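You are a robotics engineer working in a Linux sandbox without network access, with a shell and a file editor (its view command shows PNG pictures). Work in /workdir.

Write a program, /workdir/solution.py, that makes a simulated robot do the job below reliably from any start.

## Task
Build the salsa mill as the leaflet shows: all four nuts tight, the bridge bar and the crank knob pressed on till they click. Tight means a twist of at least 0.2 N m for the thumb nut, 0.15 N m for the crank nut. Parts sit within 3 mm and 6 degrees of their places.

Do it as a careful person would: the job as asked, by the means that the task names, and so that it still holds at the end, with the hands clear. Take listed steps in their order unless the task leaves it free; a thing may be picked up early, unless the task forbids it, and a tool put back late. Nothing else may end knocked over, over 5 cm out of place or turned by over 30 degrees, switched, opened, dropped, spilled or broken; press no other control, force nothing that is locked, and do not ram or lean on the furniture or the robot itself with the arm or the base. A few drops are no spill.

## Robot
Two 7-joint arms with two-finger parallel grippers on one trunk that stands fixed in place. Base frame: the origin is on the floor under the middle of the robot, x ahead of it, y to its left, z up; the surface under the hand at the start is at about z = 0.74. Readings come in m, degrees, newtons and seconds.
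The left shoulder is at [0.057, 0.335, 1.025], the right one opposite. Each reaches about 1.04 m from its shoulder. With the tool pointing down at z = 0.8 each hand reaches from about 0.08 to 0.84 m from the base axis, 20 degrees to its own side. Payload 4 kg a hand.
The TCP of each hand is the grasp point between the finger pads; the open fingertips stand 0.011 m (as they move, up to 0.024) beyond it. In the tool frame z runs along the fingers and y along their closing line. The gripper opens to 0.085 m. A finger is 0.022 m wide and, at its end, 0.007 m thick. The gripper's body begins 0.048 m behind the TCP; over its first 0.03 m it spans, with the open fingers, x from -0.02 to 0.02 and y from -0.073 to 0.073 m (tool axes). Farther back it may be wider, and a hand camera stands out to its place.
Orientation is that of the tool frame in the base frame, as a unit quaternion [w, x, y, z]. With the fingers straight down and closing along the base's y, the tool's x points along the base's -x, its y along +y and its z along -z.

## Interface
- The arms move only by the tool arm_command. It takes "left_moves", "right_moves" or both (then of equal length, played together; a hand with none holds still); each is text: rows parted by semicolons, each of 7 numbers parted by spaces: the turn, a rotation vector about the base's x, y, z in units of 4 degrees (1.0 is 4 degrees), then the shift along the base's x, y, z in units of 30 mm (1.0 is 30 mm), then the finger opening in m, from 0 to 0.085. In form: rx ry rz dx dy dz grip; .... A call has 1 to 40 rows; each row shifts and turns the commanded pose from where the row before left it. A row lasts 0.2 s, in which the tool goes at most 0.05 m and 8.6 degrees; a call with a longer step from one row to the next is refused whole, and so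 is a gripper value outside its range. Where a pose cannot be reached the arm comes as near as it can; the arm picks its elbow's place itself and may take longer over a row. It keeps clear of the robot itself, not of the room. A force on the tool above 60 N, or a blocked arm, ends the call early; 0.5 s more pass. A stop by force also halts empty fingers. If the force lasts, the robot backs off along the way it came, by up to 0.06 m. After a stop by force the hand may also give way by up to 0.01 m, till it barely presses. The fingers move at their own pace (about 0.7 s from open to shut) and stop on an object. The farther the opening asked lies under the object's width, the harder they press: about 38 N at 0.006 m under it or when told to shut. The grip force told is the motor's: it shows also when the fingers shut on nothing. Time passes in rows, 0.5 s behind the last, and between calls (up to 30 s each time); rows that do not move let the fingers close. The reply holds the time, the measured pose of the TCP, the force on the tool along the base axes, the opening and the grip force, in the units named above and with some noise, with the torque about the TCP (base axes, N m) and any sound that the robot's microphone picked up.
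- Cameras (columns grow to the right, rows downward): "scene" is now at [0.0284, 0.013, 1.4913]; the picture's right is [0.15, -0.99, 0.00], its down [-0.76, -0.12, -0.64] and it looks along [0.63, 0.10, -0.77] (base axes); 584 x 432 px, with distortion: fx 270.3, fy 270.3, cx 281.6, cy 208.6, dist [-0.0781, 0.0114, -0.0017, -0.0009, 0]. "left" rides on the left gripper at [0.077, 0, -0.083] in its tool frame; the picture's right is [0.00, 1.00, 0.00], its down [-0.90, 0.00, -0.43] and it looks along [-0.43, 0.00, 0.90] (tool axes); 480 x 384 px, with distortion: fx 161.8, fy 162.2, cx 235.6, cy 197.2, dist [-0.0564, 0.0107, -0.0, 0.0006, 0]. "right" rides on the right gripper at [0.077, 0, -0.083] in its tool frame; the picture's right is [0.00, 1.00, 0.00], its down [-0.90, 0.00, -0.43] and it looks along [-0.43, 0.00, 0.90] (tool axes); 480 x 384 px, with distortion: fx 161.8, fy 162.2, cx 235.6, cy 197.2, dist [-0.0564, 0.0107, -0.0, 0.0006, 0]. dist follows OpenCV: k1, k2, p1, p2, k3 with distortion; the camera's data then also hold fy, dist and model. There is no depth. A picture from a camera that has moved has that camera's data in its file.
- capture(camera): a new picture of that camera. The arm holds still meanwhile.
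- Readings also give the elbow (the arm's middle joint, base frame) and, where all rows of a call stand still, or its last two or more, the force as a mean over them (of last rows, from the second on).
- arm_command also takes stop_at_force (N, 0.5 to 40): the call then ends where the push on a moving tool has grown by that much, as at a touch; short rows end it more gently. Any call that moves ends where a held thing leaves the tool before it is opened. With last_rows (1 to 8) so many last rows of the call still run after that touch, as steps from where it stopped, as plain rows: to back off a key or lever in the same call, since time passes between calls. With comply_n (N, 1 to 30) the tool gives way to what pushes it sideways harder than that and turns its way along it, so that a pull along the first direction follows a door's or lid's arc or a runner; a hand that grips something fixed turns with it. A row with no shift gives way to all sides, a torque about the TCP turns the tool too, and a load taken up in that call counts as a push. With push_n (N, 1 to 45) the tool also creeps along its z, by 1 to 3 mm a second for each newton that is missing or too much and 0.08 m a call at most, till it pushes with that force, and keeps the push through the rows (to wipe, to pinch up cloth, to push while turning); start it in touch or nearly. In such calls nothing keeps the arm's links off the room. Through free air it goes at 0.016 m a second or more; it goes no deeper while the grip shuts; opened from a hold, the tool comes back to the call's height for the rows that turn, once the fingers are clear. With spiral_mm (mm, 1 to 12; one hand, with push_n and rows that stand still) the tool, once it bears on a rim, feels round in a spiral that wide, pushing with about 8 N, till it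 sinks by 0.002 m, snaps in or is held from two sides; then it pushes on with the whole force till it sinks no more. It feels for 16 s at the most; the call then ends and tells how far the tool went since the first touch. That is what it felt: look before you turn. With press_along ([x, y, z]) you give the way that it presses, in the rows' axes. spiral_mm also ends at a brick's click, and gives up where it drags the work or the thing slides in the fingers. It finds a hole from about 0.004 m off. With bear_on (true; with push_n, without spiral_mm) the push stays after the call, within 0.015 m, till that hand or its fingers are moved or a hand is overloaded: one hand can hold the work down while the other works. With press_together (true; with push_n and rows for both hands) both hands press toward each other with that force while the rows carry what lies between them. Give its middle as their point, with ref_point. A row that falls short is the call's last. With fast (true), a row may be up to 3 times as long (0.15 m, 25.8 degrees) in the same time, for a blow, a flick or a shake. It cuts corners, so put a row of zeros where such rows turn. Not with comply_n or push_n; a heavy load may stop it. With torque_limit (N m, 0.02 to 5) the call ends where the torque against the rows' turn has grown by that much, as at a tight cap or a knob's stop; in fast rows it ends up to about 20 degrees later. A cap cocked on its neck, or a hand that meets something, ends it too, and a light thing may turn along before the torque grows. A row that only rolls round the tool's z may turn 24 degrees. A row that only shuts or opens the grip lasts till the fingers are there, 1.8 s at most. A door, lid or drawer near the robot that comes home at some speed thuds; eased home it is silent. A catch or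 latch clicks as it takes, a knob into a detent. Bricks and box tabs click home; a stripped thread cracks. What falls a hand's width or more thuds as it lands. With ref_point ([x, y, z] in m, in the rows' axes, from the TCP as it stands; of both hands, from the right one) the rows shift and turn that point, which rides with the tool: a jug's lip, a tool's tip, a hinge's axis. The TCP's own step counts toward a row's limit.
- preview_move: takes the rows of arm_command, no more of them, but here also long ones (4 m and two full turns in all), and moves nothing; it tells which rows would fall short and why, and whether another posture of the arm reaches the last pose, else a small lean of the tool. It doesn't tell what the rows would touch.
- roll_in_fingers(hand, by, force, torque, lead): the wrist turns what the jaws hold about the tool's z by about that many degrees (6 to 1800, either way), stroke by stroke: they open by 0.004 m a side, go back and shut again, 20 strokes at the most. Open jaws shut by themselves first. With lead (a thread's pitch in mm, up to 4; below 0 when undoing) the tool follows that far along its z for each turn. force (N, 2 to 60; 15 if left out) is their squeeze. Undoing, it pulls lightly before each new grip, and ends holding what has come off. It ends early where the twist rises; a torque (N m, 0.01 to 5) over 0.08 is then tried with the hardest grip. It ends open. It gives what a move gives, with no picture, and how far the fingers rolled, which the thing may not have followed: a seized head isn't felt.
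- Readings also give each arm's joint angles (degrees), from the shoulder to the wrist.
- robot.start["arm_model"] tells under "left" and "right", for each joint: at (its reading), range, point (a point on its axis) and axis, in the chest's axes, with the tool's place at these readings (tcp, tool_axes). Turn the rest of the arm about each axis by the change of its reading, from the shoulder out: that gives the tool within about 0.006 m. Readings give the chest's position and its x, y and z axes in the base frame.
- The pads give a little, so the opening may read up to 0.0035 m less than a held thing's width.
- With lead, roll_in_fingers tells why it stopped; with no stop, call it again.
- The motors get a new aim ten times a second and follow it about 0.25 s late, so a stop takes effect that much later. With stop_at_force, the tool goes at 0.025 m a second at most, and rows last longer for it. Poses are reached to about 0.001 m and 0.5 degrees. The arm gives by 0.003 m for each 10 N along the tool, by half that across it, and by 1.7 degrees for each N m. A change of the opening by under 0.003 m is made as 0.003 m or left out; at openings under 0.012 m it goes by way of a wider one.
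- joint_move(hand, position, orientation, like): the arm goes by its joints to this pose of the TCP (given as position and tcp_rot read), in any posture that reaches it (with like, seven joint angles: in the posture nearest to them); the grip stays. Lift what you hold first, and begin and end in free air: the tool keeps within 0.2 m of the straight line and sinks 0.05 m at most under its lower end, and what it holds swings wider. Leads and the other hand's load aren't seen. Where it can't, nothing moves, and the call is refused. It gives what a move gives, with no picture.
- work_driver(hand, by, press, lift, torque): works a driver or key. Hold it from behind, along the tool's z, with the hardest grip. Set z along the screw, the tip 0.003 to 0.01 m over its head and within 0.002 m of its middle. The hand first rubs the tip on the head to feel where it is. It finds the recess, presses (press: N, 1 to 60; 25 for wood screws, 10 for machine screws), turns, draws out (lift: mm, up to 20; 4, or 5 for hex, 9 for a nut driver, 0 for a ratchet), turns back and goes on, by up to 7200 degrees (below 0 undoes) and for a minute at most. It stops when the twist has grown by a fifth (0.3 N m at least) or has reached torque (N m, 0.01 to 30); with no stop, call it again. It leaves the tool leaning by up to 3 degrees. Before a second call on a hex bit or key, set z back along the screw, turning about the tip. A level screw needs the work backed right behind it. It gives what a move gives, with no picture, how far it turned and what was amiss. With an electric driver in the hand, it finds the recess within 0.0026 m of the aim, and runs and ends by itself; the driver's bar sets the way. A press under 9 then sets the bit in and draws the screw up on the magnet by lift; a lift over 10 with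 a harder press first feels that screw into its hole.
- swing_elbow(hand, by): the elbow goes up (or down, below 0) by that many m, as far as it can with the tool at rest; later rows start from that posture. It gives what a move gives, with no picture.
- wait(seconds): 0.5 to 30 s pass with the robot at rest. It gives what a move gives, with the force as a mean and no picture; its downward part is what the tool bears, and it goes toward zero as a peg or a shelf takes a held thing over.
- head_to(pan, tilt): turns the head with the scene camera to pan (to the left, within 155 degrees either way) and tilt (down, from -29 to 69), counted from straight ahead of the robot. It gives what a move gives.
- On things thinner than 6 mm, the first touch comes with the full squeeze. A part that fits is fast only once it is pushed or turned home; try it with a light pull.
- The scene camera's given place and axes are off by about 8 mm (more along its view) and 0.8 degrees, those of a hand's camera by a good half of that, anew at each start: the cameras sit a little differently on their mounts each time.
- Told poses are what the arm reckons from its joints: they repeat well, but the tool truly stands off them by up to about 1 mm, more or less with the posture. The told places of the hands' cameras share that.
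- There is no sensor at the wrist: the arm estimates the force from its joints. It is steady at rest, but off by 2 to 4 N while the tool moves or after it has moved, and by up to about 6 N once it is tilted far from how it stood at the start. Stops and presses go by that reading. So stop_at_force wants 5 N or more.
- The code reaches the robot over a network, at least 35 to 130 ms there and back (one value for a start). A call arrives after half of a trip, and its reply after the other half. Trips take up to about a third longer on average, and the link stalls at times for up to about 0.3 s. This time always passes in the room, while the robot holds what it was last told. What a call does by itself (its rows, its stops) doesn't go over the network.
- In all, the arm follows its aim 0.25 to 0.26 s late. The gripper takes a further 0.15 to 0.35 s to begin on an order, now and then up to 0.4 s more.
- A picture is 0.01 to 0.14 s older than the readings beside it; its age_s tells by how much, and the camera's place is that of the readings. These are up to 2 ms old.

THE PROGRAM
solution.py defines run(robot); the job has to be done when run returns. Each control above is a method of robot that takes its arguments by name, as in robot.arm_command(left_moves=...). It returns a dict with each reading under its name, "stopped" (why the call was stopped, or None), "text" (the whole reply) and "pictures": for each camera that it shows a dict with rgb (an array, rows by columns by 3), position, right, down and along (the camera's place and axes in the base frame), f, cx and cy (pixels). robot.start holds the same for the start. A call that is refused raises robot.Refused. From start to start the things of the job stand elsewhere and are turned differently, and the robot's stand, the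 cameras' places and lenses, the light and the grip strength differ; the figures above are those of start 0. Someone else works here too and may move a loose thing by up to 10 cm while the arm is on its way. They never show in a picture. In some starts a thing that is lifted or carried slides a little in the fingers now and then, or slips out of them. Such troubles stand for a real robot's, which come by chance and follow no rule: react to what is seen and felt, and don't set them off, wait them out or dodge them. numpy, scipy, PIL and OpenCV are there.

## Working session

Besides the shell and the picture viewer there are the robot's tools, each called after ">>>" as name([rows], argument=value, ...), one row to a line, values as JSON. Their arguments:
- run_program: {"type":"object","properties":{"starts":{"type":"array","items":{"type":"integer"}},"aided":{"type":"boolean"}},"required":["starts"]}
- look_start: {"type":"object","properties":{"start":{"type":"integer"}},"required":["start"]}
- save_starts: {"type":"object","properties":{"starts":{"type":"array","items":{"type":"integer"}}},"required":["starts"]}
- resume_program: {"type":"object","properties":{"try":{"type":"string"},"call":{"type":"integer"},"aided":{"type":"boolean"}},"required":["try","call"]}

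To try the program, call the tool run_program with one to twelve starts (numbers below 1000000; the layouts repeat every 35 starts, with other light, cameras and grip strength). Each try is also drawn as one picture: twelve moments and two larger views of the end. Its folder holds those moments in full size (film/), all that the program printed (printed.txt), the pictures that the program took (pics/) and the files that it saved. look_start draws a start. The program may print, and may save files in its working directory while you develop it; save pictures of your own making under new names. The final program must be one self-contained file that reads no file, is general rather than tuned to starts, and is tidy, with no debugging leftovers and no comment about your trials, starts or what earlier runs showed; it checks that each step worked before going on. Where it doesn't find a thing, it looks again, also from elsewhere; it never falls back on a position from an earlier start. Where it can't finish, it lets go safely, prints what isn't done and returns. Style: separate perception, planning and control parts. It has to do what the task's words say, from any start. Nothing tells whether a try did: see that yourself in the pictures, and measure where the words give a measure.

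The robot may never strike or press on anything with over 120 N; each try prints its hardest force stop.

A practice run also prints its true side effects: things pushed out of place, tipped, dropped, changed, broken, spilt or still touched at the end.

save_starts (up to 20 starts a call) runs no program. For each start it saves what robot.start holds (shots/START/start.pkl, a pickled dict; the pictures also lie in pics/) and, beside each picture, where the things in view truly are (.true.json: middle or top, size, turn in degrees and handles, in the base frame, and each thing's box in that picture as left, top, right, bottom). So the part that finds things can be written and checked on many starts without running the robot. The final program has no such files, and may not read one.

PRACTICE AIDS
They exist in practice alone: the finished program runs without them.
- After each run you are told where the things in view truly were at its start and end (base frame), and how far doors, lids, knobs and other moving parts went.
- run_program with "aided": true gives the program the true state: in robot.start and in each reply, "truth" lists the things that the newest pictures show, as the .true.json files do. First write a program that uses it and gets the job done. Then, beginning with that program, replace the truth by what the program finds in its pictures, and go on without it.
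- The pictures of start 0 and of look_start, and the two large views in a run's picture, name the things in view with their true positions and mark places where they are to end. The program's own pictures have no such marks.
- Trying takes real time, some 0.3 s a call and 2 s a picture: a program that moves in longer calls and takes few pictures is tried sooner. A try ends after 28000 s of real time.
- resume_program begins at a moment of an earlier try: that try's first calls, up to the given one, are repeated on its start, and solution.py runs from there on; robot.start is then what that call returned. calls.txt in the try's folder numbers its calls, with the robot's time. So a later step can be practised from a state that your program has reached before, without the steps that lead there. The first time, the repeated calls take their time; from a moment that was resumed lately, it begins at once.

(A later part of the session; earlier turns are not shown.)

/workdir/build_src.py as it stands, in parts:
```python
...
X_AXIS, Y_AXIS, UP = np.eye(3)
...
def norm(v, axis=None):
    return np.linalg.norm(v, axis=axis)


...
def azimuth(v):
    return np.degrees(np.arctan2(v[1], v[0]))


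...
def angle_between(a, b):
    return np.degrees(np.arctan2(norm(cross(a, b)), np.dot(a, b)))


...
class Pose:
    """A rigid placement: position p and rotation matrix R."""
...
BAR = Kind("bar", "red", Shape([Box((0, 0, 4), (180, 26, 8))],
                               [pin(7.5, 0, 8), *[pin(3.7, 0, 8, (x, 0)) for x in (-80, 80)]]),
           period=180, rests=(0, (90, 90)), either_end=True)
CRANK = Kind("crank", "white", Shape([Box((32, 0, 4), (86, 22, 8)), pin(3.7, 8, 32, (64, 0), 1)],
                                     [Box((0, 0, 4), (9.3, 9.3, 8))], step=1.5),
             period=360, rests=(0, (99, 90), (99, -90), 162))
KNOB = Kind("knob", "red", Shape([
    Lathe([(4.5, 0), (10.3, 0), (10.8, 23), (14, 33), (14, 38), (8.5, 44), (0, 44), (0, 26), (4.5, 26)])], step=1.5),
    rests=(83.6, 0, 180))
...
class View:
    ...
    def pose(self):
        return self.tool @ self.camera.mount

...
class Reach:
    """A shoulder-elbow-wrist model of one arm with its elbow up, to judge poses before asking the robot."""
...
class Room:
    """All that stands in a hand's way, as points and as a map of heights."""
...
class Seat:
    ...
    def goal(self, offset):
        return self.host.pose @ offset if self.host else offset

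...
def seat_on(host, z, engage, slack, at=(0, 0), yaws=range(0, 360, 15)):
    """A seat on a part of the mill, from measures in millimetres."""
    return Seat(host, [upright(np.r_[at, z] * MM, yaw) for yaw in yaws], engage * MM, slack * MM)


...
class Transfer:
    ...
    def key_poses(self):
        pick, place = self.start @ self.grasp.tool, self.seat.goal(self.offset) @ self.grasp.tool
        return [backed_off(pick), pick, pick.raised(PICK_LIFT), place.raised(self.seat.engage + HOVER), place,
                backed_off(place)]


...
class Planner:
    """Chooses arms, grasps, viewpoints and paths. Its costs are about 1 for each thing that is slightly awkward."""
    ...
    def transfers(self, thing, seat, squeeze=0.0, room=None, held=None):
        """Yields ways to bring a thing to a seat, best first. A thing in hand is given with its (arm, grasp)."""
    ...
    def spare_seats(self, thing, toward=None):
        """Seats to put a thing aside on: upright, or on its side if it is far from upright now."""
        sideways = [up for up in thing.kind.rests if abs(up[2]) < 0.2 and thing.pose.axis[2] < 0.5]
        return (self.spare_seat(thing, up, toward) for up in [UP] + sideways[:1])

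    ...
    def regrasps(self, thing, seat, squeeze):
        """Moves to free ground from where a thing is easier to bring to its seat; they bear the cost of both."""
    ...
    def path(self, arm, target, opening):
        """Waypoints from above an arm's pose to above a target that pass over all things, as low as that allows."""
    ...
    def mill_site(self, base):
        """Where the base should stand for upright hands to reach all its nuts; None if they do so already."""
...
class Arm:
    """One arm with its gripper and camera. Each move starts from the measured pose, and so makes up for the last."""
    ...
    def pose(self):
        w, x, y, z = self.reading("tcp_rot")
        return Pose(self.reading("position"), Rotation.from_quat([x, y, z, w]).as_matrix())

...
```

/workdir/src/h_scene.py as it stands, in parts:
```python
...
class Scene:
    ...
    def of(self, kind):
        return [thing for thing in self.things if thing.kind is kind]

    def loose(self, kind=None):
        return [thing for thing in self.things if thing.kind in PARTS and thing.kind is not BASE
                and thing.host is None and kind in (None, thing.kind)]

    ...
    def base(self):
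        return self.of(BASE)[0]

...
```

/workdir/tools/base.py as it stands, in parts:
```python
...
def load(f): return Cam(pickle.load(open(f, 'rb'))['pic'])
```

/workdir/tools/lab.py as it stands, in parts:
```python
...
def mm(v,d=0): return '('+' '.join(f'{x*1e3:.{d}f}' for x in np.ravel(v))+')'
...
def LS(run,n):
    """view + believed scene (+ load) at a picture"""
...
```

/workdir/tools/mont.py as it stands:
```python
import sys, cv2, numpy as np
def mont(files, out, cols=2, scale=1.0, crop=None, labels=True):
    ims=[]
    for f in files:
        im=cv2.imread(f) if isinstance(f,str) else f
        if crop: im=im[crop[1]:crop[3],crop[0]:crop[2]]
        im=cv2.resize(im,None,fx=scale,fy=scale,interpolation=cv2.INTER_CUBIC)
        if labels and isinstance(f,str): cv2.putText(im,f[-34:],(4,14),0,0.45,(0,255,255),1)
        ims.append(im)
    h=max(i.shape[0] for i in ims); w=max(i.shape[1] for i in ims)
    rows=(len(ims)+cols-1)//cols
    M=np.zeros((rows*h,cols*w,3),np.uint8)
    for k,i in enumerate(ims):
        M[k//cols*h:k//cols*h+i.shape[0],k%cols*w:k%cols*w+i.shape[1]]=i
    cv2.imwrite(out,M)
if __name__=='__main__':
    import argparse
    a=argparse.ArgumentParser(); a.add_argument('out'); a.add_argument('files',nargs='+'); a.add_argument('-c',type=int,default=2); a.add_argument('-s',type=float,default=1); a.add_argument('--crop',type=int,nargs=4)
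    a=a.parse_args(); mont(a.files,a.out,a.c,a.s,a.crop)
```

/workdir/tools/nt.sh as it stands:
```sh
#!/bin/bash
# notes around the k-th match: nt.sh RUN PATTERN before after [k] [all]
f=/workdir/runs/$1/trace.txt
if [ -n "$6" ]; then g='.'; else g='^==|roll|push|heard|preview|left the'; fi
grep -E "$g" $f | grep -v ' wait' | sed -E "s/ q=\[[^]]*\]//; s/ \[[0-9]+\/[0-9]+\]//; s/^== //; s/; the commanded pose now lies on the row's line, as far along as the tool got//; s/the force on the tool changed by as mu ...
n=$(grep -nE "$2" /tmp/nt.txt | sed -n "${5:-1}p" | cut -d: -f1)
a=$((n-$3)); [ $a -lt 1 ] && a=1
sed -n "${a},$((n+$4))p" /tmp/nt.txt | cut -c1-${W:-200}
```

>>> run_program(starts=[12,6,18,1,3,5], aided=true)

```text
start 12: the program ran to its end; ended at 945 s after 361 calls; force stops 0; side effects: none; picture: runs/020_start12/film.png
truly, at the start (base frame, m): mill base middle [0.728, 0.103, 0.814], turned -90.0 degrees; catch bowl middle [0.512, 0.164, 0.769], turned -122.0 degrees; mill leg middle [0.78, 0.265, 0.802], turned -90.0 degrees; mill leg middle [0.72, 0.265, 0.802], turned -90.0 degrees; mill leg middle [0.66, 0.265, 0.802], turned -90.0 degrees; carrier ring middle [0.712, 0.44, 0.772], turned -90.0 degrees; hopper middle [0.763, -0.153, 0.789], turned -98.0 degrees; sieve disc middle [0.626, -0.086, 0.765], turned -98.0 degrees; paddle rotor middle [0.63, -0.408, 0.783], turned 161.0 degrees; coil spring middle [0.681, -0.328, 0.763], turned 114.0 degrees; crank arm middle [0.509, -0.264, 0.78], turned -98.0 degrees; thumb nut middle [0.482, 0.571, 0.748], turned 78.0 degrees; thumb nut middle [0.559, 0.401, 0.76], turned -37.0 degrees; thumb nut middle [0.721, 0.326, 0.76], turned 167.0 degrees; bridge bar middle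 [0.529, -0.112, 0.768], turned -98.0 degrees; crank nut middle [0.796, -0.363, 0.76], turned 106.0 degrees
truly, at the end (base frame, m): mill base middle [0.728, 0.103, 0.814], turned -90.0 degrees; catch bowl middle [0.512, 0.164, 0.769], turned -122.0 degrees; mill leg middle [0.78, 0.265, 0.802], turned -90.0 degrees; mill leg middle [0.72, 0.265, 0.802], turned -90.0 degrees; mill leg middle [0.66, 0.265, 0.802], turned -90.0 degrees; carrier ring middle [0.712, 0.44, 0.772], turned -90.0 degrees; hopper middle [0.763, -0.153, 0.789], turned -98.0 degrees; sieve disc middle [0.626, -0.086, 0.765], turned -98.0 degrees; paddle rotor middle [0.63, -0.408, 0.783], turned 161.0 degrees; coil spring middle [0.681, -0.328, 0.763], turned 114.0 degrees; crank arm middle [0.509, -0.264, 0.78], turned -98.0 degrees; thumb nut middle [0.482, 0.571, 0.748], turned 78.0 degrees; thumb nut middle [0.559, 0.401, 0.76], turned -37.0 degrees; thumb nut middle [0.721, 0.326, 0.76], turned 167.0 degrees; bridge bar middle [0.529, -0.112, 0.768], turned -98.0 degrees; crank nut middle [0.796, -0.363, 0.76], turned 106.0 degrees
bring the base within reach: no grasp is within reach.
Not done: could not bring the base within reach; the leaflet's later steps are left undone.

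start 6: the program ran to its end; ended at 2313 s after 867 calls; force stops 0; side effects: none; picture: runs/020_start6/film.png
truly, at the start (base frame, m): mill base middle [0.575, 0.15, 0.814], turned -90.0 degrees; catch bowl middle [0.554, 0.343, 0.781], turned 26.0 degrees; mill leg middle [0.782, 0.39, 0.802], turned -75.0 degrees; mill leg middle [0.724, 0.375, 0.802], turned -75.0 degrees; mill leg middle [0.666, 0.359, 0.802], turned -75.0 degrees; carrier ring middle [0.671, 0.542, 0.772], turned -75.0 degrees; hopper middle [0.637, -0.09, 0.789], turned -90.0 degrees; sieve disc middle [0.494, -0.02, 0.765], turned -170.0 degrees; paddle rotor middle [0.634, -0.343, 0.783], turned -135.0 degrees; coil spring middle [0.405, 0.196, 0.751], turned -59.0 degrees; crank arm middle [0.4, -0.234, 0.78], turned -90.0 degrees; thumb nut middle [0.527, 0.589, 0.76], turned -47.0 degrees; thumb nut middle [0.546, 0.51, 0.76], turned -116.0 degrees; thumb nut middle [0.466, 0.548, 0.76], turned -11.0 degrees; bridge bar middle [0.4, -0.08, 0.768], turned -90.0 degrees; crank nut middle [0.461, -0.19, 0.76], turned -49.0 degrees
truly, at the end (base frame, m): mill base middle [0.529, 0.125, 0.814], turned -106.0 degrees; catch bowl middle [0.53, 0.125, 0.789], turned -4.0 degrees; mill leg middle [0.606, 0.103, 0.81], turned -114.0 degrees; mill leg middle [0.471, 0.069, 0.81], turned -107.0 degrees; mill leg middle [0.509, 0.202, 0.81], turned -92.0 degrees; carrier ring middle [0.541, 0.122, 0.868], turned -106.0 degrees; hopper middle [0.529, 0.125, 0.885], turned -107.0 degrees; sieve disc middle [0.529, 0.127, 0.865], turned -139.0 degrees; paddle rotor middle [0.529, 0.126, 0.898], turned -111.0 degrees; crank arm middle [0.519, 0.095, 0.936],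 turned -110.0 degrees; thumb nut middle [0.606, 0.103, 0.876], turned -109.0 degrees; thumb nut middle [0.51, 0.203, 0.876], turned -177.0 degrees; thumb nut middle [0.471, 0.07, 0.876], turned -109.0 degrees; bridge bar middle [0.529, 0.125, 0.912], turned -107.0 degrees; crank nut middle [0.529, 0.125, 0.939], turned -33.0 degrees; crank knob middle [0.508, 0.065, 0.952], turned -93.0 degrees
The salsa mill is built.

start 18: the program ran to its end; ended at 3155 s after 1177 calls; force stops 0; side effects: none; picture: runs/020_start18/film.png
truly, at the start (base frame, m): mill base middle [0.612, -0.002, 0.814], turned 176.0 degrees; catch bowl middle [0.476, 0.227, 0.781], turned 177.0 degrees; mill leg middle [0.762, 0.203, 0.802], turned -91.0 degrees; mill leg middle [0.702, 0.203, 0.802], turned -91.0 degrees; mill leg middle [0.642, 0.204, 0.802], turned -91.0 degrees; carrier ring middle [0.695, 0.378, 0.772], turned -91.0 degrees; hopper middle [0.722, -0.28, 0.789], turned -90.0 degrees; sieve disc middle [0.543, -0.192, 0.765], turned -90.0 degrees; paddle rotor middle [0.712, -0.461, 0.792], turned -65.0 degrees; coil spring middle [0.59, -0.48, 0.751], turned -105.0 degrees; crank arm middle [0.45, -0.384, 0.78], turned -90.0 degrees; thumb nut middle [0.523, 0.502, 0.748], turned 163.0 degrees; thumb nut middle [0.692, 0.244, 0.76], turned 106.0 degrees; thumb nut middle [0.471, 0.041, 0.748], turned -159.0 degrees; bridge bar middle [0.45, -0.23, 0.768], turned -90.0 degrees; crank nut middle [0.403, -0.405, 0.748], turned -163.0 degrees
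truly, at the end (base frame, m): mill base middle [0.568, 0.024, 0.814], turned -180.0 degrees; catch bowl middle [0.568, 0.023, 0.789], turned 163.0 degrees; mill leg middle [0.568, -0.057, 0.81], turned -120.0 degrees; mill leg middle [0.499, 0.063, 0.81], turned -119.0 degrees; carrier ring middle [0.579, 0.03, 0.868], turned -60.0 degrees; hopper middle [0.569, 0.025, 0.885], turned -60.0 degrees; sieve disc middle [0.568, 0.026, 0.865], turned -74.0 degrees; paddle rotor middle [0.569, 0.026, 0.898], turned -70.0 degrees; coil spring middle [0.568, 0.026, 0.896], turned -82.0 degrees; crank arm middle [0.583, -0.003, 0.937], turned -65.0 degrees; thumb nut middle [0.637, 0.064, 0.876], turned 101.0 degrees; thumb nut middle [0.568, -0.056, 0.876], turned 42.0 degrees; thumb nut middle [0.498, 0.063, 0.876], turned 168.0 degrees; bridge bar middle [0.569, 0.025, 0.912], turned -60.0 degrees; crank nut middle [0.569, 0.025, 0.939], turned 121.0 degrees; crank knob middle [0.594, -0.297, 0.765], turned -63.0 degrees
Not done: could not put the knob in its place; the leaflet's later steps are left undone.

start 1: the program ran to its end; ended at 2838 s after 940 calls; force stops 0; side effects: none; picture: runs/020_start1/film.png
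truly, at the start (base frame, m): mill base middle [0.622, 0.09, 0.814], turned -84.0 degrees; catch bowl middle [0.44, 0.312, 0.781], turned 104.0 degrees; mill leg middle [0.735, 0.325, 0.802], turned -86.0 degrees; mill leg middle [0.675, 0.321, 0.802], turned -86.0 degrees; mill leg middle [0.615, 0.316, 0.802], turned -86.0 degrees; carrier ring middle [0.653, 0.494, 0.772], turned -86.0 degrees; hopper middle [0.662, -0.165, 0.789], turned -95.0 degrees; sieve disc middle [0.487, -0.111, 0.765], turned -90.0 degrees; paddle rotor middle [0.449, -0.35, 0.795], turned 82.0 degrees; coil spring middle [0.407, 0.103, 0.751], turned 51.0 degrees; crank arm middle [0.395, -0.303, 0.78], turned -90.0 degrees; thumb nut middle [0.352, 0.364, 0.748], turned -106.0 degrees; thumb nut middle [0.467, 0.406, 0.76], turned 150.0 degrees; thumb nut middle [0.401, 0.535, 0.751], turned 123.0 degrees; bridge bar middle [0.394, -0.149, 0.768], turned -90.0 degrees; crank nut middle [0.644, -0.409, 0.748], turned 135.0 degrees
truly, at the end (base frame, m): mill base middle [0.562, 0.058, 0.814], turned -107.0 degrees; catch bowl middle [0.563, 0.058, 0.789], turned 72.0 degrees; mill leg middle [0.503, 0.004, 0.81], turned -121.0 degrees; mill leg middle [0.544, 0.135, 0.81], turned -107.0 degrees; carrier ring middle [0.573, 0.055, 0.868], turned -107.0 degrees; hopper middle [0.563, 0.057, 0.885], turned -107.0 degrees; sieve disc middle [0.563, 0.059, 0.865], turned -75.0 degrees; paddle rotor middle [0.563, 0.057, 0.898], turned 64.0 degrees; coil spring middle [0.563, 0.057, 0.896], turned 48.0 degrees; crank arm middle [0.554, 0.025, 0.936], turned -109.0 degrees; thumb nut middle [0.504, 0.004, 0.876], turned 169.0 degrees; thumb nut middle [0.544, 0.136, 0.876], turned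 103.0 degrees; thumb nut middle [0.639, 0.035, 0.876], turned -65.0 degrees; bridge bar middle [0.563, 0.057, 0.912], turned -107.0 degrees; crank nut middle [0.564, 0.056, 0.939], turned -171.0 degrees; crank knob middle [0.544, -0.006, 0.951], turned -31.0 degrees
The salsa mill is built.

start 3: the program ran to its end; ended at 2873 s after 926 calls; force stops 0; side effects: none; picture: runs/020_start3/film.png
truly, at the start (base frame, m): mill base middle [0.588, 0.007, 0.814], turned -95.0 degrees; catch bowl middle [0.508, 0.251, 0.781], turned -95.0 degrees; mill leg middle [0.739, 0.195, 0.802], turned -95.0 degrees; mill leg middle [0.679, 0.201, 0.802], turned -95.0 degrees; mill leg middle [0.619, 0.206, 0.802], turned -95.0 degrees; carrier ring middle [0.686, 0.376, 0.772], turned -95.0 degrees; hopper middle [0.538, -0.275, 0.789], turned 22.0 degrees; sieve disc middle [0.396, -0.008, 0.753], turned -71.0 degrees; paddle rotor middle [0.469, -0.429, 0.795], turned -3.0 degrees; coil spring middle [0.733, -0.283, 0.751], turned 63.0 degrees; crank arm middle [0.382, -0.387, 0.78], turned -92.0 degrees; thumb nut middle [0.524, 0.511, 0.748], turned -169.0 degrees; thumb nut middle [0.54, 0.402, 0.76], turned -60.0 degrees; thumb nut middle [0.35, 0.223, 0.748], turned -13.0 degrees; bridge bar middle [0.388, -0.233, 0.768], turned -92.0 degrees; crank nut middle [0.714, -0.472, 0.748], turned 135.0 degrees
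truly, at the end (base frame, m): mill base middle [0.574, 0.016, 0.814], turned -88.0 degrees; catch bowl middle [0.574, 0.016, 0.789], turned -124.0 degrees; mill leg middle [0.654, 0.019, 0.81], turned -119.0 degrees; mill leg middle [0.535, -0.055, 0.81], turned -119.0 degrees; mill leg middle [0.533, 0.083, 0.81], turned -118.0 degrees; carrier ring middle [0.586, 0.017, 0.868], turned -88.0 degrees; hopper middle [0.574, 0.017, 0.885], turned 92.0 degrees; sieve disc middle [0.573, 0.018, 0.865], turned -55.0 degrees; paddle rotor middle [0.574, 0.017, 0.898], turned 86.0 degrees; crank arm middle [0.576, -0.015, 0.936], turned -86.0 degrees; thumb nut middle [0.654, 0.018, 0.876], turned 110.0 degrees; thumb nut middle [0.536, -0.055, 0.876], turned -160.0 degrees; thumb nut middle [0.532, 0.084, 0.876], turned -56.0 degrees; bridge bar middle [0.574, 0.017, 0.912], turned -88.0 degrees; crank nut middle [0.574, 0.017, 0.939], turned 177.0 degrees; crank knob middle [0.578, -0.047, 0.952], turned 166.0 degrees
The salsa mill is built.

start 5: the program ran to its end; ended at 2938 s after 1017 calls; force stops 0; side effects: none; picture: runs/020_start5/film.png
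truly, at the start (base frame, m): mill base middle [0.563, 0.151, 0.814], turned -88.0 degrees; catch bowl middle [0.474, 0.419, 0.781], turned 111.0 degrees; mill leg middle [0.755, 0.405, 0.802], turned -74.0 degrees; mill leg middle [0.697, 0.389, 0.802], turned -74.0 degrees; mill leg middle [0.639, 0.373, 0.802], turned -74.0 degrees; carrier ring middle [0.642, 0.555, 0.772], turned -74.0 degrees; hopper middle [0.621, -0.112, 0.789], turned -88.0 degrees; sieve disc middle [0.475, -0.07, 0.765], turned -88.0 degrees; paddle rotor middle [0.439, -0.383, 0.753], turned -48.0 degrees; coil spring middle [0.416, 0.081, 0.751], turned 124.0 degrees; crank arm middle [0.389, -0.265, 0.78], turned -88.0 degrees; thumb nut middle [0.35, 0.542, 0.748], turned 176.0 degrees; thumb nut middle [0.374, 0.245, 0.748], turned -16.0 degrees; thumb nut middle [0.356, 0.604, 0.748], turned -100.0 degrees; bridge bar middle [0.384, -0.111, 0.768], turned -88.0 degrees; crank nut middle [0.501, -0.228, 0.76], turned -170.0 degrees
truly, at the end (base frame, m): mill base middle [0.525, 0.112, 0.814], turned -103.0 degrees; catch bowl middle [0.526, 0.111, 0.789], turned 68.0 degrees; mill leg middle [0.603, 0.094, 0.81], turned -103.0 degrees; mill leg middle [0.472, 0.053, 0.81], turned -117.0 degrees; mill leg middle [0.502, 0.188, 0.81], turned -101.0 degrees; carrier ring middle [0.537, 0.11, 0.868], turned -103.0 degrees; hopper middle [0.526, 0.112, 0.885], turned -103.0 degrees; sieve disc middle [0.526, 0.113, 0.865], turned -71.0 degrees; paddle rotor middle [0.526, 0.112, 0.898], turned -112.0 degrees; coil spring middle [0.526, 0.112, 0.896], turned 150.0 degrees; crank arm middle [0.519, 0.079, 0.936], turned -105.0 degrees; thumb nut middle [0.471, 0.053, 0.876],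 turned 60.0 degrees; thumb nut middle [0.501, 0.188, 0.876], turned -46.0 degrees; thumb nut middle [0.603, 0.094, 0.876], turned 177.0 degrees; bridge bar middle [0.526, 0.112, 0.912], turned -103.0 degrees; crank nut middle [0.527, 0.11, 0.939], turned -135.0 degrees
The salsa mill is built.
```

```bash
cd /workdir; for s in 1 3 5; do echo "--- $s"; grep -E '^== .* X ' runs/020_start$s/trace.txt | sed -E 's/^== #[0-9]+ \[[0-9/]+\] X //'; done; grep -E '^==' runs/020_start12/trace.txt | head -30 | cut -c1-170
```

```text
--- 1
fresh c1 rel2 n-40 f16 | tight c1 rel8 n-49 f19
0.18 loose c6 rel-5 n-158 f17 >12 c15 rel1 n-158 f17 >-12 c-7 rel-5 n-158 f17 | tight c-11 rel7 n-100 f20
0.24 loose c-5 rel-6 n151 f18 >-12 c-6 rel-6 n151 f18 | tight c-12 rel5 n-42 f18
0.32 loose c-6 rel-5 n-149 f17 >-12 c-6 rel-5 n-149 f17 | tight c-11 rel8 n152 f19
0.18 loose c-6 rel-4 n32 f19 >-12 c-5 rel-3 n32 f19 >8 c12 rel7 n32 f18 | tight c9 rel7 n-52 f18
0.12 loose c15 rel-5 n-162 f17 >-12 c-6 rel-5 n-162 f17 | tight c-11 rel8 n-50 f19
0.24 loose c-6 rel-5 n-158 f17 >10 c14 rel5 n-158 f17 >-6 c-1 rel-5 n-158 f17 | tight c-5 rel8 n-55 f20
--- 3
fresh c1 rel1 n-90 f16 | tight c-1 rel8 n-95 f18
0.18 loose c5 rel-5 n156 f17 >12 c13 rel0 n156 f17 >-12 c-8 rel-5 n158 f17 | tight c-14 rel-1 n-115 f19
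0.24 loose c-9 rel-5 n144 f17 >-12 c-9 rel-5 n144 f17 | tight c-14 rel11 n-90 f18
0.32 loose c-8 rel-4 n162 f17 >-12 c-8 rel-4 n162 f17 | tight c-15 rel7 n-116 f18
0.18 loose c-8 rel-5 n136 f18 >-12 c-8 rel-4 n136 f17 >8 c8 rel4 n136 f17 | tight c5 rel8 n-90 f18
0.12 loose c11 rel0 n170 f17 >-12 c-9 rel-5 n170 f17 | tight c-13 rel4 n-95 f19
0.24 loose c-9 rel-5 n164 f17 >10 c11 rel4 n163 f17 >-6 c-3 rel-5 n163 f17 | tight c-9 rel8 n-90 f18
--- 5
fresh c1 rel0 n-23 f16 | tight c-2 rel7 n-38 f18
0.18 loose c4 rel-1 n-141 f17 >12 c14 rel6 n-141 f17 >-12 c-8 rel-1 n-141 f17 | tight c-14 rel-1 n-37 f18
0.24 loose c-7 rel-5 n-138 f17 >-12 c-8 rel-5 n-136 f17 | tight c-14 rel-2 n-60 f18
0.32 loose c-8 rel-5 n-156 f18 >-12 c-8 rel-5 n-156 f17 | tight c-16 rel-1 n-51 f18
0.18 loose c-8 rel-5 n-150 f17 >-12 c-8 rel-5 n-148 f17 >8 c10 rel2 n-147 f16 | tight c6 rel8 n-23 f18
0.12 loose c11 rel-5 n-127 f17 >-12 c-8 rel-5 n-126 f17 | tight c-9 rel-4 n-34 f19
0.24 loose c-7 rel-5 n-125 f17 >10 c11 rel5 n-126 f16 >-6 c-2 rel-3 n-126 f16 | tight c-8 rel8 n-23 f18
== #28 [41/3] mount left (1.40) 9
== #56 [84/5] mount right (0.92) 9
== #56 [90/10] leaflet [(0.64, '(925 -132 741)', 8), (0.23, '(878 25 741)', 22), (0.55, '(929 -160 741)', 7), (0.2, '(891 -6 741)', 22), (0.72, '(924 -120 741)', 7), (0.2
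== #56 [94/13] find base 3 [(0.74, '(728 103 813)', 0), (0.74, '(728 103 813)', 0)] 1
== #56 [107/18] find ring 3 [(0.71, '(711 440 772)', 0), (0.71, '(711 440 772)', 0)] 1
== #56 [108/18] board ring 0.5 0 (702 441 764) -90
== #56 [111/19] find bar 6 [(0.8, '(529 -111 767)', 0), (0.8, '(529 -111 767)', 0)] 1
== #56 [111/20] board bar 0.59 180 (530 -111 764) -98
== #56 [124/24] find hopper 3 [(0.68, '(763 -152 789)', 0), (0.68, '(763 -152 789)', 0)] 1
== #56 [126/24] find bowl 4 [(0.71, '(512 164 768)', 0), (0.71, '(512 164 768)', 0)] 1
== #56 [128/25] find sieve 6 [(0.77, '(627 -86 764)', 0), (0.77, '(627 -86 764)', 0)] 1
== #56 [128/25] find crank 1 [(0.76, '(509 -264 781)', 0)] 1
== #56 [129/25] find leg 3 [(0.77, '(660 265 802)', 0), (0.77, '(720 265 802)', 0), (0.77, '(780 265 802)', 0)] 3
== #56 [132/26] find rotor 4 [(0.77, '(630 -408 783)', 0), (0.77, '(630 -408 783)', 0)] 1
== #56 [135/27] find knob 6 [(0.79, '(607 -235 765)', 84), (0.79, '(607 -235 765)', 84)] 1
== #56 [138/28] find thumb nut 12 [(0.77, '(559 402 759)', 0), (0.77, '(559 402 759)', 0), (0.76, '(559 402 759)', 0), (0.75, '(482 571 748)', 0)] 3
== #56 [140/29] find crank nut 6 [(0.7, '(796 -363 758)', 0), (0.7, '(796 -363 758)', 0)] 1
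== #56 [143/30] find spring 6 [(0.66, '(967 -283 770)', 11), (0.66, '(681 -328 764)', 0)] 1
== #66 [175/31]   mill 0.75 (-0.4 -0.3 0.2) -0.0 (727.8 102.9 738.8)
== #74 [189/32] find bar 1 [(0.71, '(529 -111 767)', 0)] 1
== #74 [195/38] SETBACK no grasp is within reach
== #85 [220/40]   mill 0.75 (0.0 0.1 0.0) 0.0 (727.8 103.0 738.8)
== #93 [237/40] find bar 1 [(0.76, '(529 -111 767)', 0)] 1
== #93 [242/46] SETBACK no grasp is within reach
== #104 [265/47]   mill 0.73 (-0.1 -0.1 0.1) -0.0 (727.7 102.9 738.9)
== #112 [279/48] find bar 1 [(0.81, '(529 -111 767)', 0)] 1
== #112 [286/54] SETBACK no grasp is within reach
== #123 [308/56]   mill 0.73 (-0.1 0.1 -0.1) 0.0 (727.7 103.0 738.8)
== #131 [324/56] find bar 1 [(0.77, '(529 -111 767)', 0)] 1
== #131 [332/62] SETBACK no grasp is within reach
```

```bash
cd /workdir; W=170 tools/nt.sh 020_start18 'inspected knob' 6 62
```

```text
#862 l roll1 by=720 lead=1.0 torq=0.24 p=(570.0 25.3 961.0) F=[0.0, 0.8, 0.6] Tz=-0.15 w=40.9 ['fingers rolled: 22.0', 'strokes: 2', 'stopped: the twist at the wrist rose
#873 mill 0.58 (-0.0 -0.5 0.2) 0.0 (567.3 25.0 740.8)
#873 part rotor 0.64 (0.3 -0.1 -0.0) -11.4 0.0
#873 part crank 0.71 (-0.2 -0.1 0.0) -7.3 0.0
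#873 nut 0.71 (-0.2 0.1 -0.8)
#881 find knob 1 [(0.73, '(533 -329 764)', 84)] 1
#881 inspected knob (555 -331 761) off (-40.9 -297.9 -168.6) 83.6 85.92
#881 plan knob right aside 5.5 lean [6, 6] open (42)
#885 still there knob 0.71 (-0.4 0.2 -0.4) 0.5
#892 in hand knob 0.75 24 (0.1 -0.4 0.1) [-0. 2.1 0.6]
#895 in hand knob 0.75 24 (-0.1 -0.1 -0.0) [ 0. -0.3 -0. ]
#898 lowered False (0.1 -0.2 -0.7)
#906 find knob 1 [(0.73, '(598 -292 764)', 84)] 1
#906 inspected knob (620 -293 762) off (24.2 -259.9 -168.3) 83.6 74.58
#906 plan knob right aside 5.5 lean [6, 6] open (42)
#910 still there knob 0.71 (-0.6 -0.3 -0.3) 0.6
#917 in hand knob 0.77 24 (0.1 -0.2 -0.4) [-0. 2.1 0.6]
#920 in hand knob 0.74 24 (-0.1 -0.0 -0.1) [-0. -0.1 0. ]
#923 lowered False (0.1 0.5 -0.3)
#931 find knob 1 [(0.71, '(593 -297 764)', 84)] 1
#931 inspected knob (615 -297 761) off (19.3 -264.6 -168.6) 83.6 75.81
#931 plan knob right aside 5.6 lean [6, 6] open (42)
#935 still there knob 0.72 (-0.6 0.0 -0.2) 0.4
#942 in hand knob 0.79 24 (0.1 -0.2 -0.3) [ 0. 2. -0.2]
#945 in hand knob 0.75 24 (-0.2 -0.1 -0.2) [-0. -0.3 0.2]
#948 lowered False (0.3 -0.4 -0.8)
#956 find knob 1 [(0.71, '(599 -297 764)', 84)] 1
#956 inspected knob (621 -297 761) off (24.9 -264.8 -168.6) 83.6 76.0
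#956 plan knob right aside 5.6 lean [6, 6] open (42)
#960 still there knob 0.73 (-0.6 -0.3 -0.2) 0.4
#967 in hand knob 0.76 24 (-0.0 -0.5 -0.1) [-0.1 2.4 0.9]
#970 in hand knob 0.73 24 (-0.1 0.1 -0.0) [ 0. -1. -0.1]
#973 lowered False (0.2 -0.2 -0.8)
#981 find knob 1 [(0.71, '(593 -297 763)', 84)] 1
#981 inspected knob (615 -297 761) off (19.4 -264.5 -168.7) 83.6 75.78
#981 plan knob right aside 5.6 lean [6, 6] open (42)
#985 still there knob 0.71 (-0.8 -0.0 -0.3) 0.4
#992 in hand knob 0.77 24 (0.1 -0.2 -0.3) [ 0. 2. -0.1]
#995 in hand knob 0.77 24 (-0.1 -0.2 -0.0) [-0. -0.4 0.2]
#998 lowered False (0.4 -0.3 -1.3)
#1006 find knob 1 [(0.7, '(599 -297 763)', 84)] 1
#1006 inspected knob (621 -297 761) off (25.5 -264.7 -168.8) 83.6 75.97
#1006 plan knob right aside 5.6 lean [6, 6] open (42)
#1010 still there knob 0.73 (-0.7 -0.1 -0.2) 0.6
#1017 in hand knob 0.78 24 (0.2 -0.3 -0.2) [ 0. 1.5 -0.3]
#1020 in hand knob 0.77 24 (0.1 -0.2 -0.0) [-0. 0.3 0.4]
#1023 lowered False (0.2 -0.1 -0.7)
#1031 find knob 1 [(0.72, '(593 -296 764)', 84)] 1
#1031 inspected knob (614 -297 761) off (18.7 -264.3 -168.7) 83.6 75.7
#1031 plan knob right aside 5.6 lean [6, 6] open (42)
#1035 still there knob 0.69 (-0.7 -0.5 -0.1) 0.5
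#1042 in hand knob 0.77 24 (0.0 -0.2 -0.4) [ 0. 2. -0.3]
#1045 in hand knob 0.77 24 (0.0 -0.3 -0.0) [-0. -0.1 0.4]
#1048 lowered False (0.6 0.3 -0.6)
#1056 find knob 1 [(0.72, '(599 -297 764)', 84)] 1
#1056 inspected knob (621 -297 761) off (25.0 -264.3 -168.4) 83.6 75.85
#1056 plan knob right aside 5.5 lean [6, 6] open (42)
#1060 still there knob 0.74 (-0.6 -0.0 -0.2) 0.8
#1067 in hand knob 0.76 24 (0.0 -0.1 -0.2) [-0. 1.7 0.2]
#1070 in hand knob 0.74 24 (0.0 -0.2 -0.1) [-0. 0.4 0.2]
#1073 lowered False (0.5 -0.2 -0.4)
#1081 find knob 1 [(0.71, '(594 -297 764)', 84)] 1
#1081 inspected knob (615 -297 762) off (19.7 -264.7 -168.3) 83.6 75.84
#1081 plan knob right aside 5.5 lean [6, 6] open (42)
#1085 still there knob 0.72 (-0.8 0.0 -0.4) 0.4
#1092 in hand knob 0.79 24 (-0.1 -0.2 -0.6) [-0.1 1.7 1.2]
#1095 in hand knob 0.76 24 (-0.1 -0.1 -0.1) [-0. -0.3 0.2]
#1098 lowered False (0.5 -0.1 -1.0)
#1106 find knob 1 [(0.72, '(599 -297 764)', 84)] 1
```

```bash
cd /workdir; export OMP_NUM_THREADS=1; cat tools/pl.py | head -30; cat > tools/plab.py <<'E'
import sys; sys.path.insert(0,'/workdir/tools')
from lab import *
_st=pickle.load(open(sorted(glob.glob('/workdir/shots/*/start.pkl'))[0],'rb'))
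class FA:
    def __init__(s,name):
        s.name,s.side,s.load,s.roll,s.opening=name,1 if name=='left' else -1,None,0,0.085
        s.reach=Reach(_st['arm_model'][name],Pose(_st['chest position'],np.array(_st['chest axes']).T))
    body=Arm.body
def PL(run,n):
    v,S,L=LS(run,n); P=Planner(S,[FA('left'),FA('right')]); return S,P
def topmap(S,extra=(),size=900):
    R=Room(S.things); h=np.clip((R.tops-0.735)/0.1,0,1)**0.5
    im=cv2.applyColorMap((h*255).astype(np.uint8),cv2.COLORMAP_VIRIDIS)
    im=cv2.resize(im,None,fx=3,fy=3,interpolation=cv2.INTER_NEAREST)
    px=lambda p:(int((p[1]+1)/0.005*3),int(p[0]/0.005*3))
    cv2.rectangle(im,px(S.low),px(S.high),(255,255,255),1)
    for p,r in extra: cv2.circle(im,px(p),int(r/0.005*3),(0,0,255),1)
    return np.ascontiguousarray(im[100:640,130:1130][::-1,::-1])
def desc(p): return f"{p.arm.name[0]} c{p.cost:.1f} lean{[round(angle_between(k.axis,-UP)) for k in p.key_poses()[1::3]]} to {mm(p.seat.goal(p.offset).p)} tilt {p.seat.goal(p.offset).tilt:.0f}"
E
cat > /tmp/d1.py <<'E'
import sys; sys.path.insert(0,'/workdir/tools')
from plab import *
S,P=PL('020_start12',74); site=P.mill_site(S.base); print('site',site)
way=np.linspace(S.base.pose.p,site,8); P.keep_clear=list(way); bar=S.of(BAR)[0]
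for t in S.loose(): print(t.kind.name,round(min(norm((t.cloud-p)[:,:2],axis=1).min() for p in way[1:]),3),end='; ')
print([len(s.offsets) for s in P.spare_seats(bar)])
cv2.imwrite('/workdir/view/m.png',topmap(S,[(p,0.1) for p in way]))
S,P=PL('020_start18',931); k=S.of(KNOB)[0]; P.keep_clear=[S.base.pose.p]
seat=seat_on(S.of(CRANK)[0],8,24,14,(64,0)); print(mm(k.pose.p),k.pose.tilt,azimuth(k.pose.axis))
for p in itertools.islice(P.transfers(k,seat),4): print('direct',desc(p))
for p in P.regrasps(k,seat,0): print('regrasp',desc(p))
E
rm -f view/m.png; python3 /tmp/d1.py
```

```text
import sys; sys.path.insert(0,'/workdir/tools')
from lab import *
import time
ALL={k.name:k for k in PARTS+[LEAFLET]+list(BOARDS.values())}
class FakeRobot:
    def __init__(s,n): s.start=pickle.load(open(f'/workdir/shots/{n}/start.pkl','rb'))
def setup(s):
    S=Scene(); S.low,S.high,T=pickle.load(open(f'/tmp/scene{s}.pkl','rb')); S.things=[Thing(ALL[n],Pose(p,R)) for n,p,R in T]
    link=Link(FakeRobot(s)); arms=[Arm(link,'left'),Arm(link,'right')]
    return S,arms,Planner(S,arms)
if __name__=='__main__':
  for s in map(int,sys.argv[1:]):
    S,arms,P=setup(s); base=S.of(BASE)[0]; t0=time.time(); site=P.mill_site(base)
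    out=f'{s}: base {mm(base.pose.p[:2])} front {S.low[0]:.2f} site {None if site is None else mm(site[:2])}'
    if site is not None:
        way=[base.pose.p+(site-base.pose.p)*k for k in np.linspace(0,1,8)]
        out+=' inway '+str([t.kind.name for t in S.loose() if min(norm((t.cloud-w)[:,:2],axis=1).min() for w in way)<0.115])
        out+=' boardgap '+str([round(1e3*min(b.kind.shape.bodies[0].distance(b.pose.local(np.array([[*w[:2],BOARD_Z]])))[0] for w in way)) for b in P.room().boards])
        P.keep_clear+=way
        for t in [t for t in S.loose() if min(norm((t.cloud-w)[:,:2],axis=1).min() for w in way)<0.115]:
            plan=next(P.ways_aside(t),None)
            if plan: t.pose=plan.seat.goal(plan.offset); out+=f' {t.kind.name}->{mm(t.pose.p)} c{plan.cost:.1f}'
            else: out+=' STUCK'
        base.pose.p=site
    def install(kind,seat):
        global out
        thing=min(S.loose(kind),key=lambda t:norm(t.middle-seat.goal(seat.offsets[0]).p))
        for k in range(4):
            t1=time.time(); plan=next(P.next_moves(thing,seat),None)
            if plan is None: out+=f' | {kind.name} NONE'; break
site [0.5478 0.0829 0.7388]
ring 0.262; bar 0.105; hopper 0.172; bowl 0.039; sieve 0.127; crank 0.306; leg 0.158; leg 0.155; leg 0.172; rotor 0.468; knob 0.299; thumb nut 0.303; thumb nut 0.48; thumb nut 0.215; crank nut 0.459; spring 0.414; [36]
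(614 -298 762) 83.6 180.0
direct r c6.0 lean[27, 60] to (596 -33 930) tilt 0
direct r c6.0 lean[27, 60] to (596 -33 930) tilt 0
direct r c6.0 lean[27, 60] to (596 -33 930) tilt 0
direct r c6.0 lean[27, 60] to (596 -33 930) tilt 0
regrasp r c8.9 lean[27, 60] to (492 -227 752) tilt 0
regrasp r c9.2 lean[27, 60] to (592 -198 752) tilt 0
regrasp r c9.3 lean[27, 60] to (598 -298 752) tilt 0
regrasp r c8.6 lean[6, 6] to (619 -298 762) tilt 84
regrasp r c8.5 lean[6, 6] to (514 -228 762) tilt 84
regrasp r c7.6 lean[6, 6] to (614 -198 762) tilt 84
regrasp r c6.4 lean[6, 6] to (503 -209 762) tilt 84
regrasp r c5.5 lean[6, 6] to (603 -179 762) tilt 84
```

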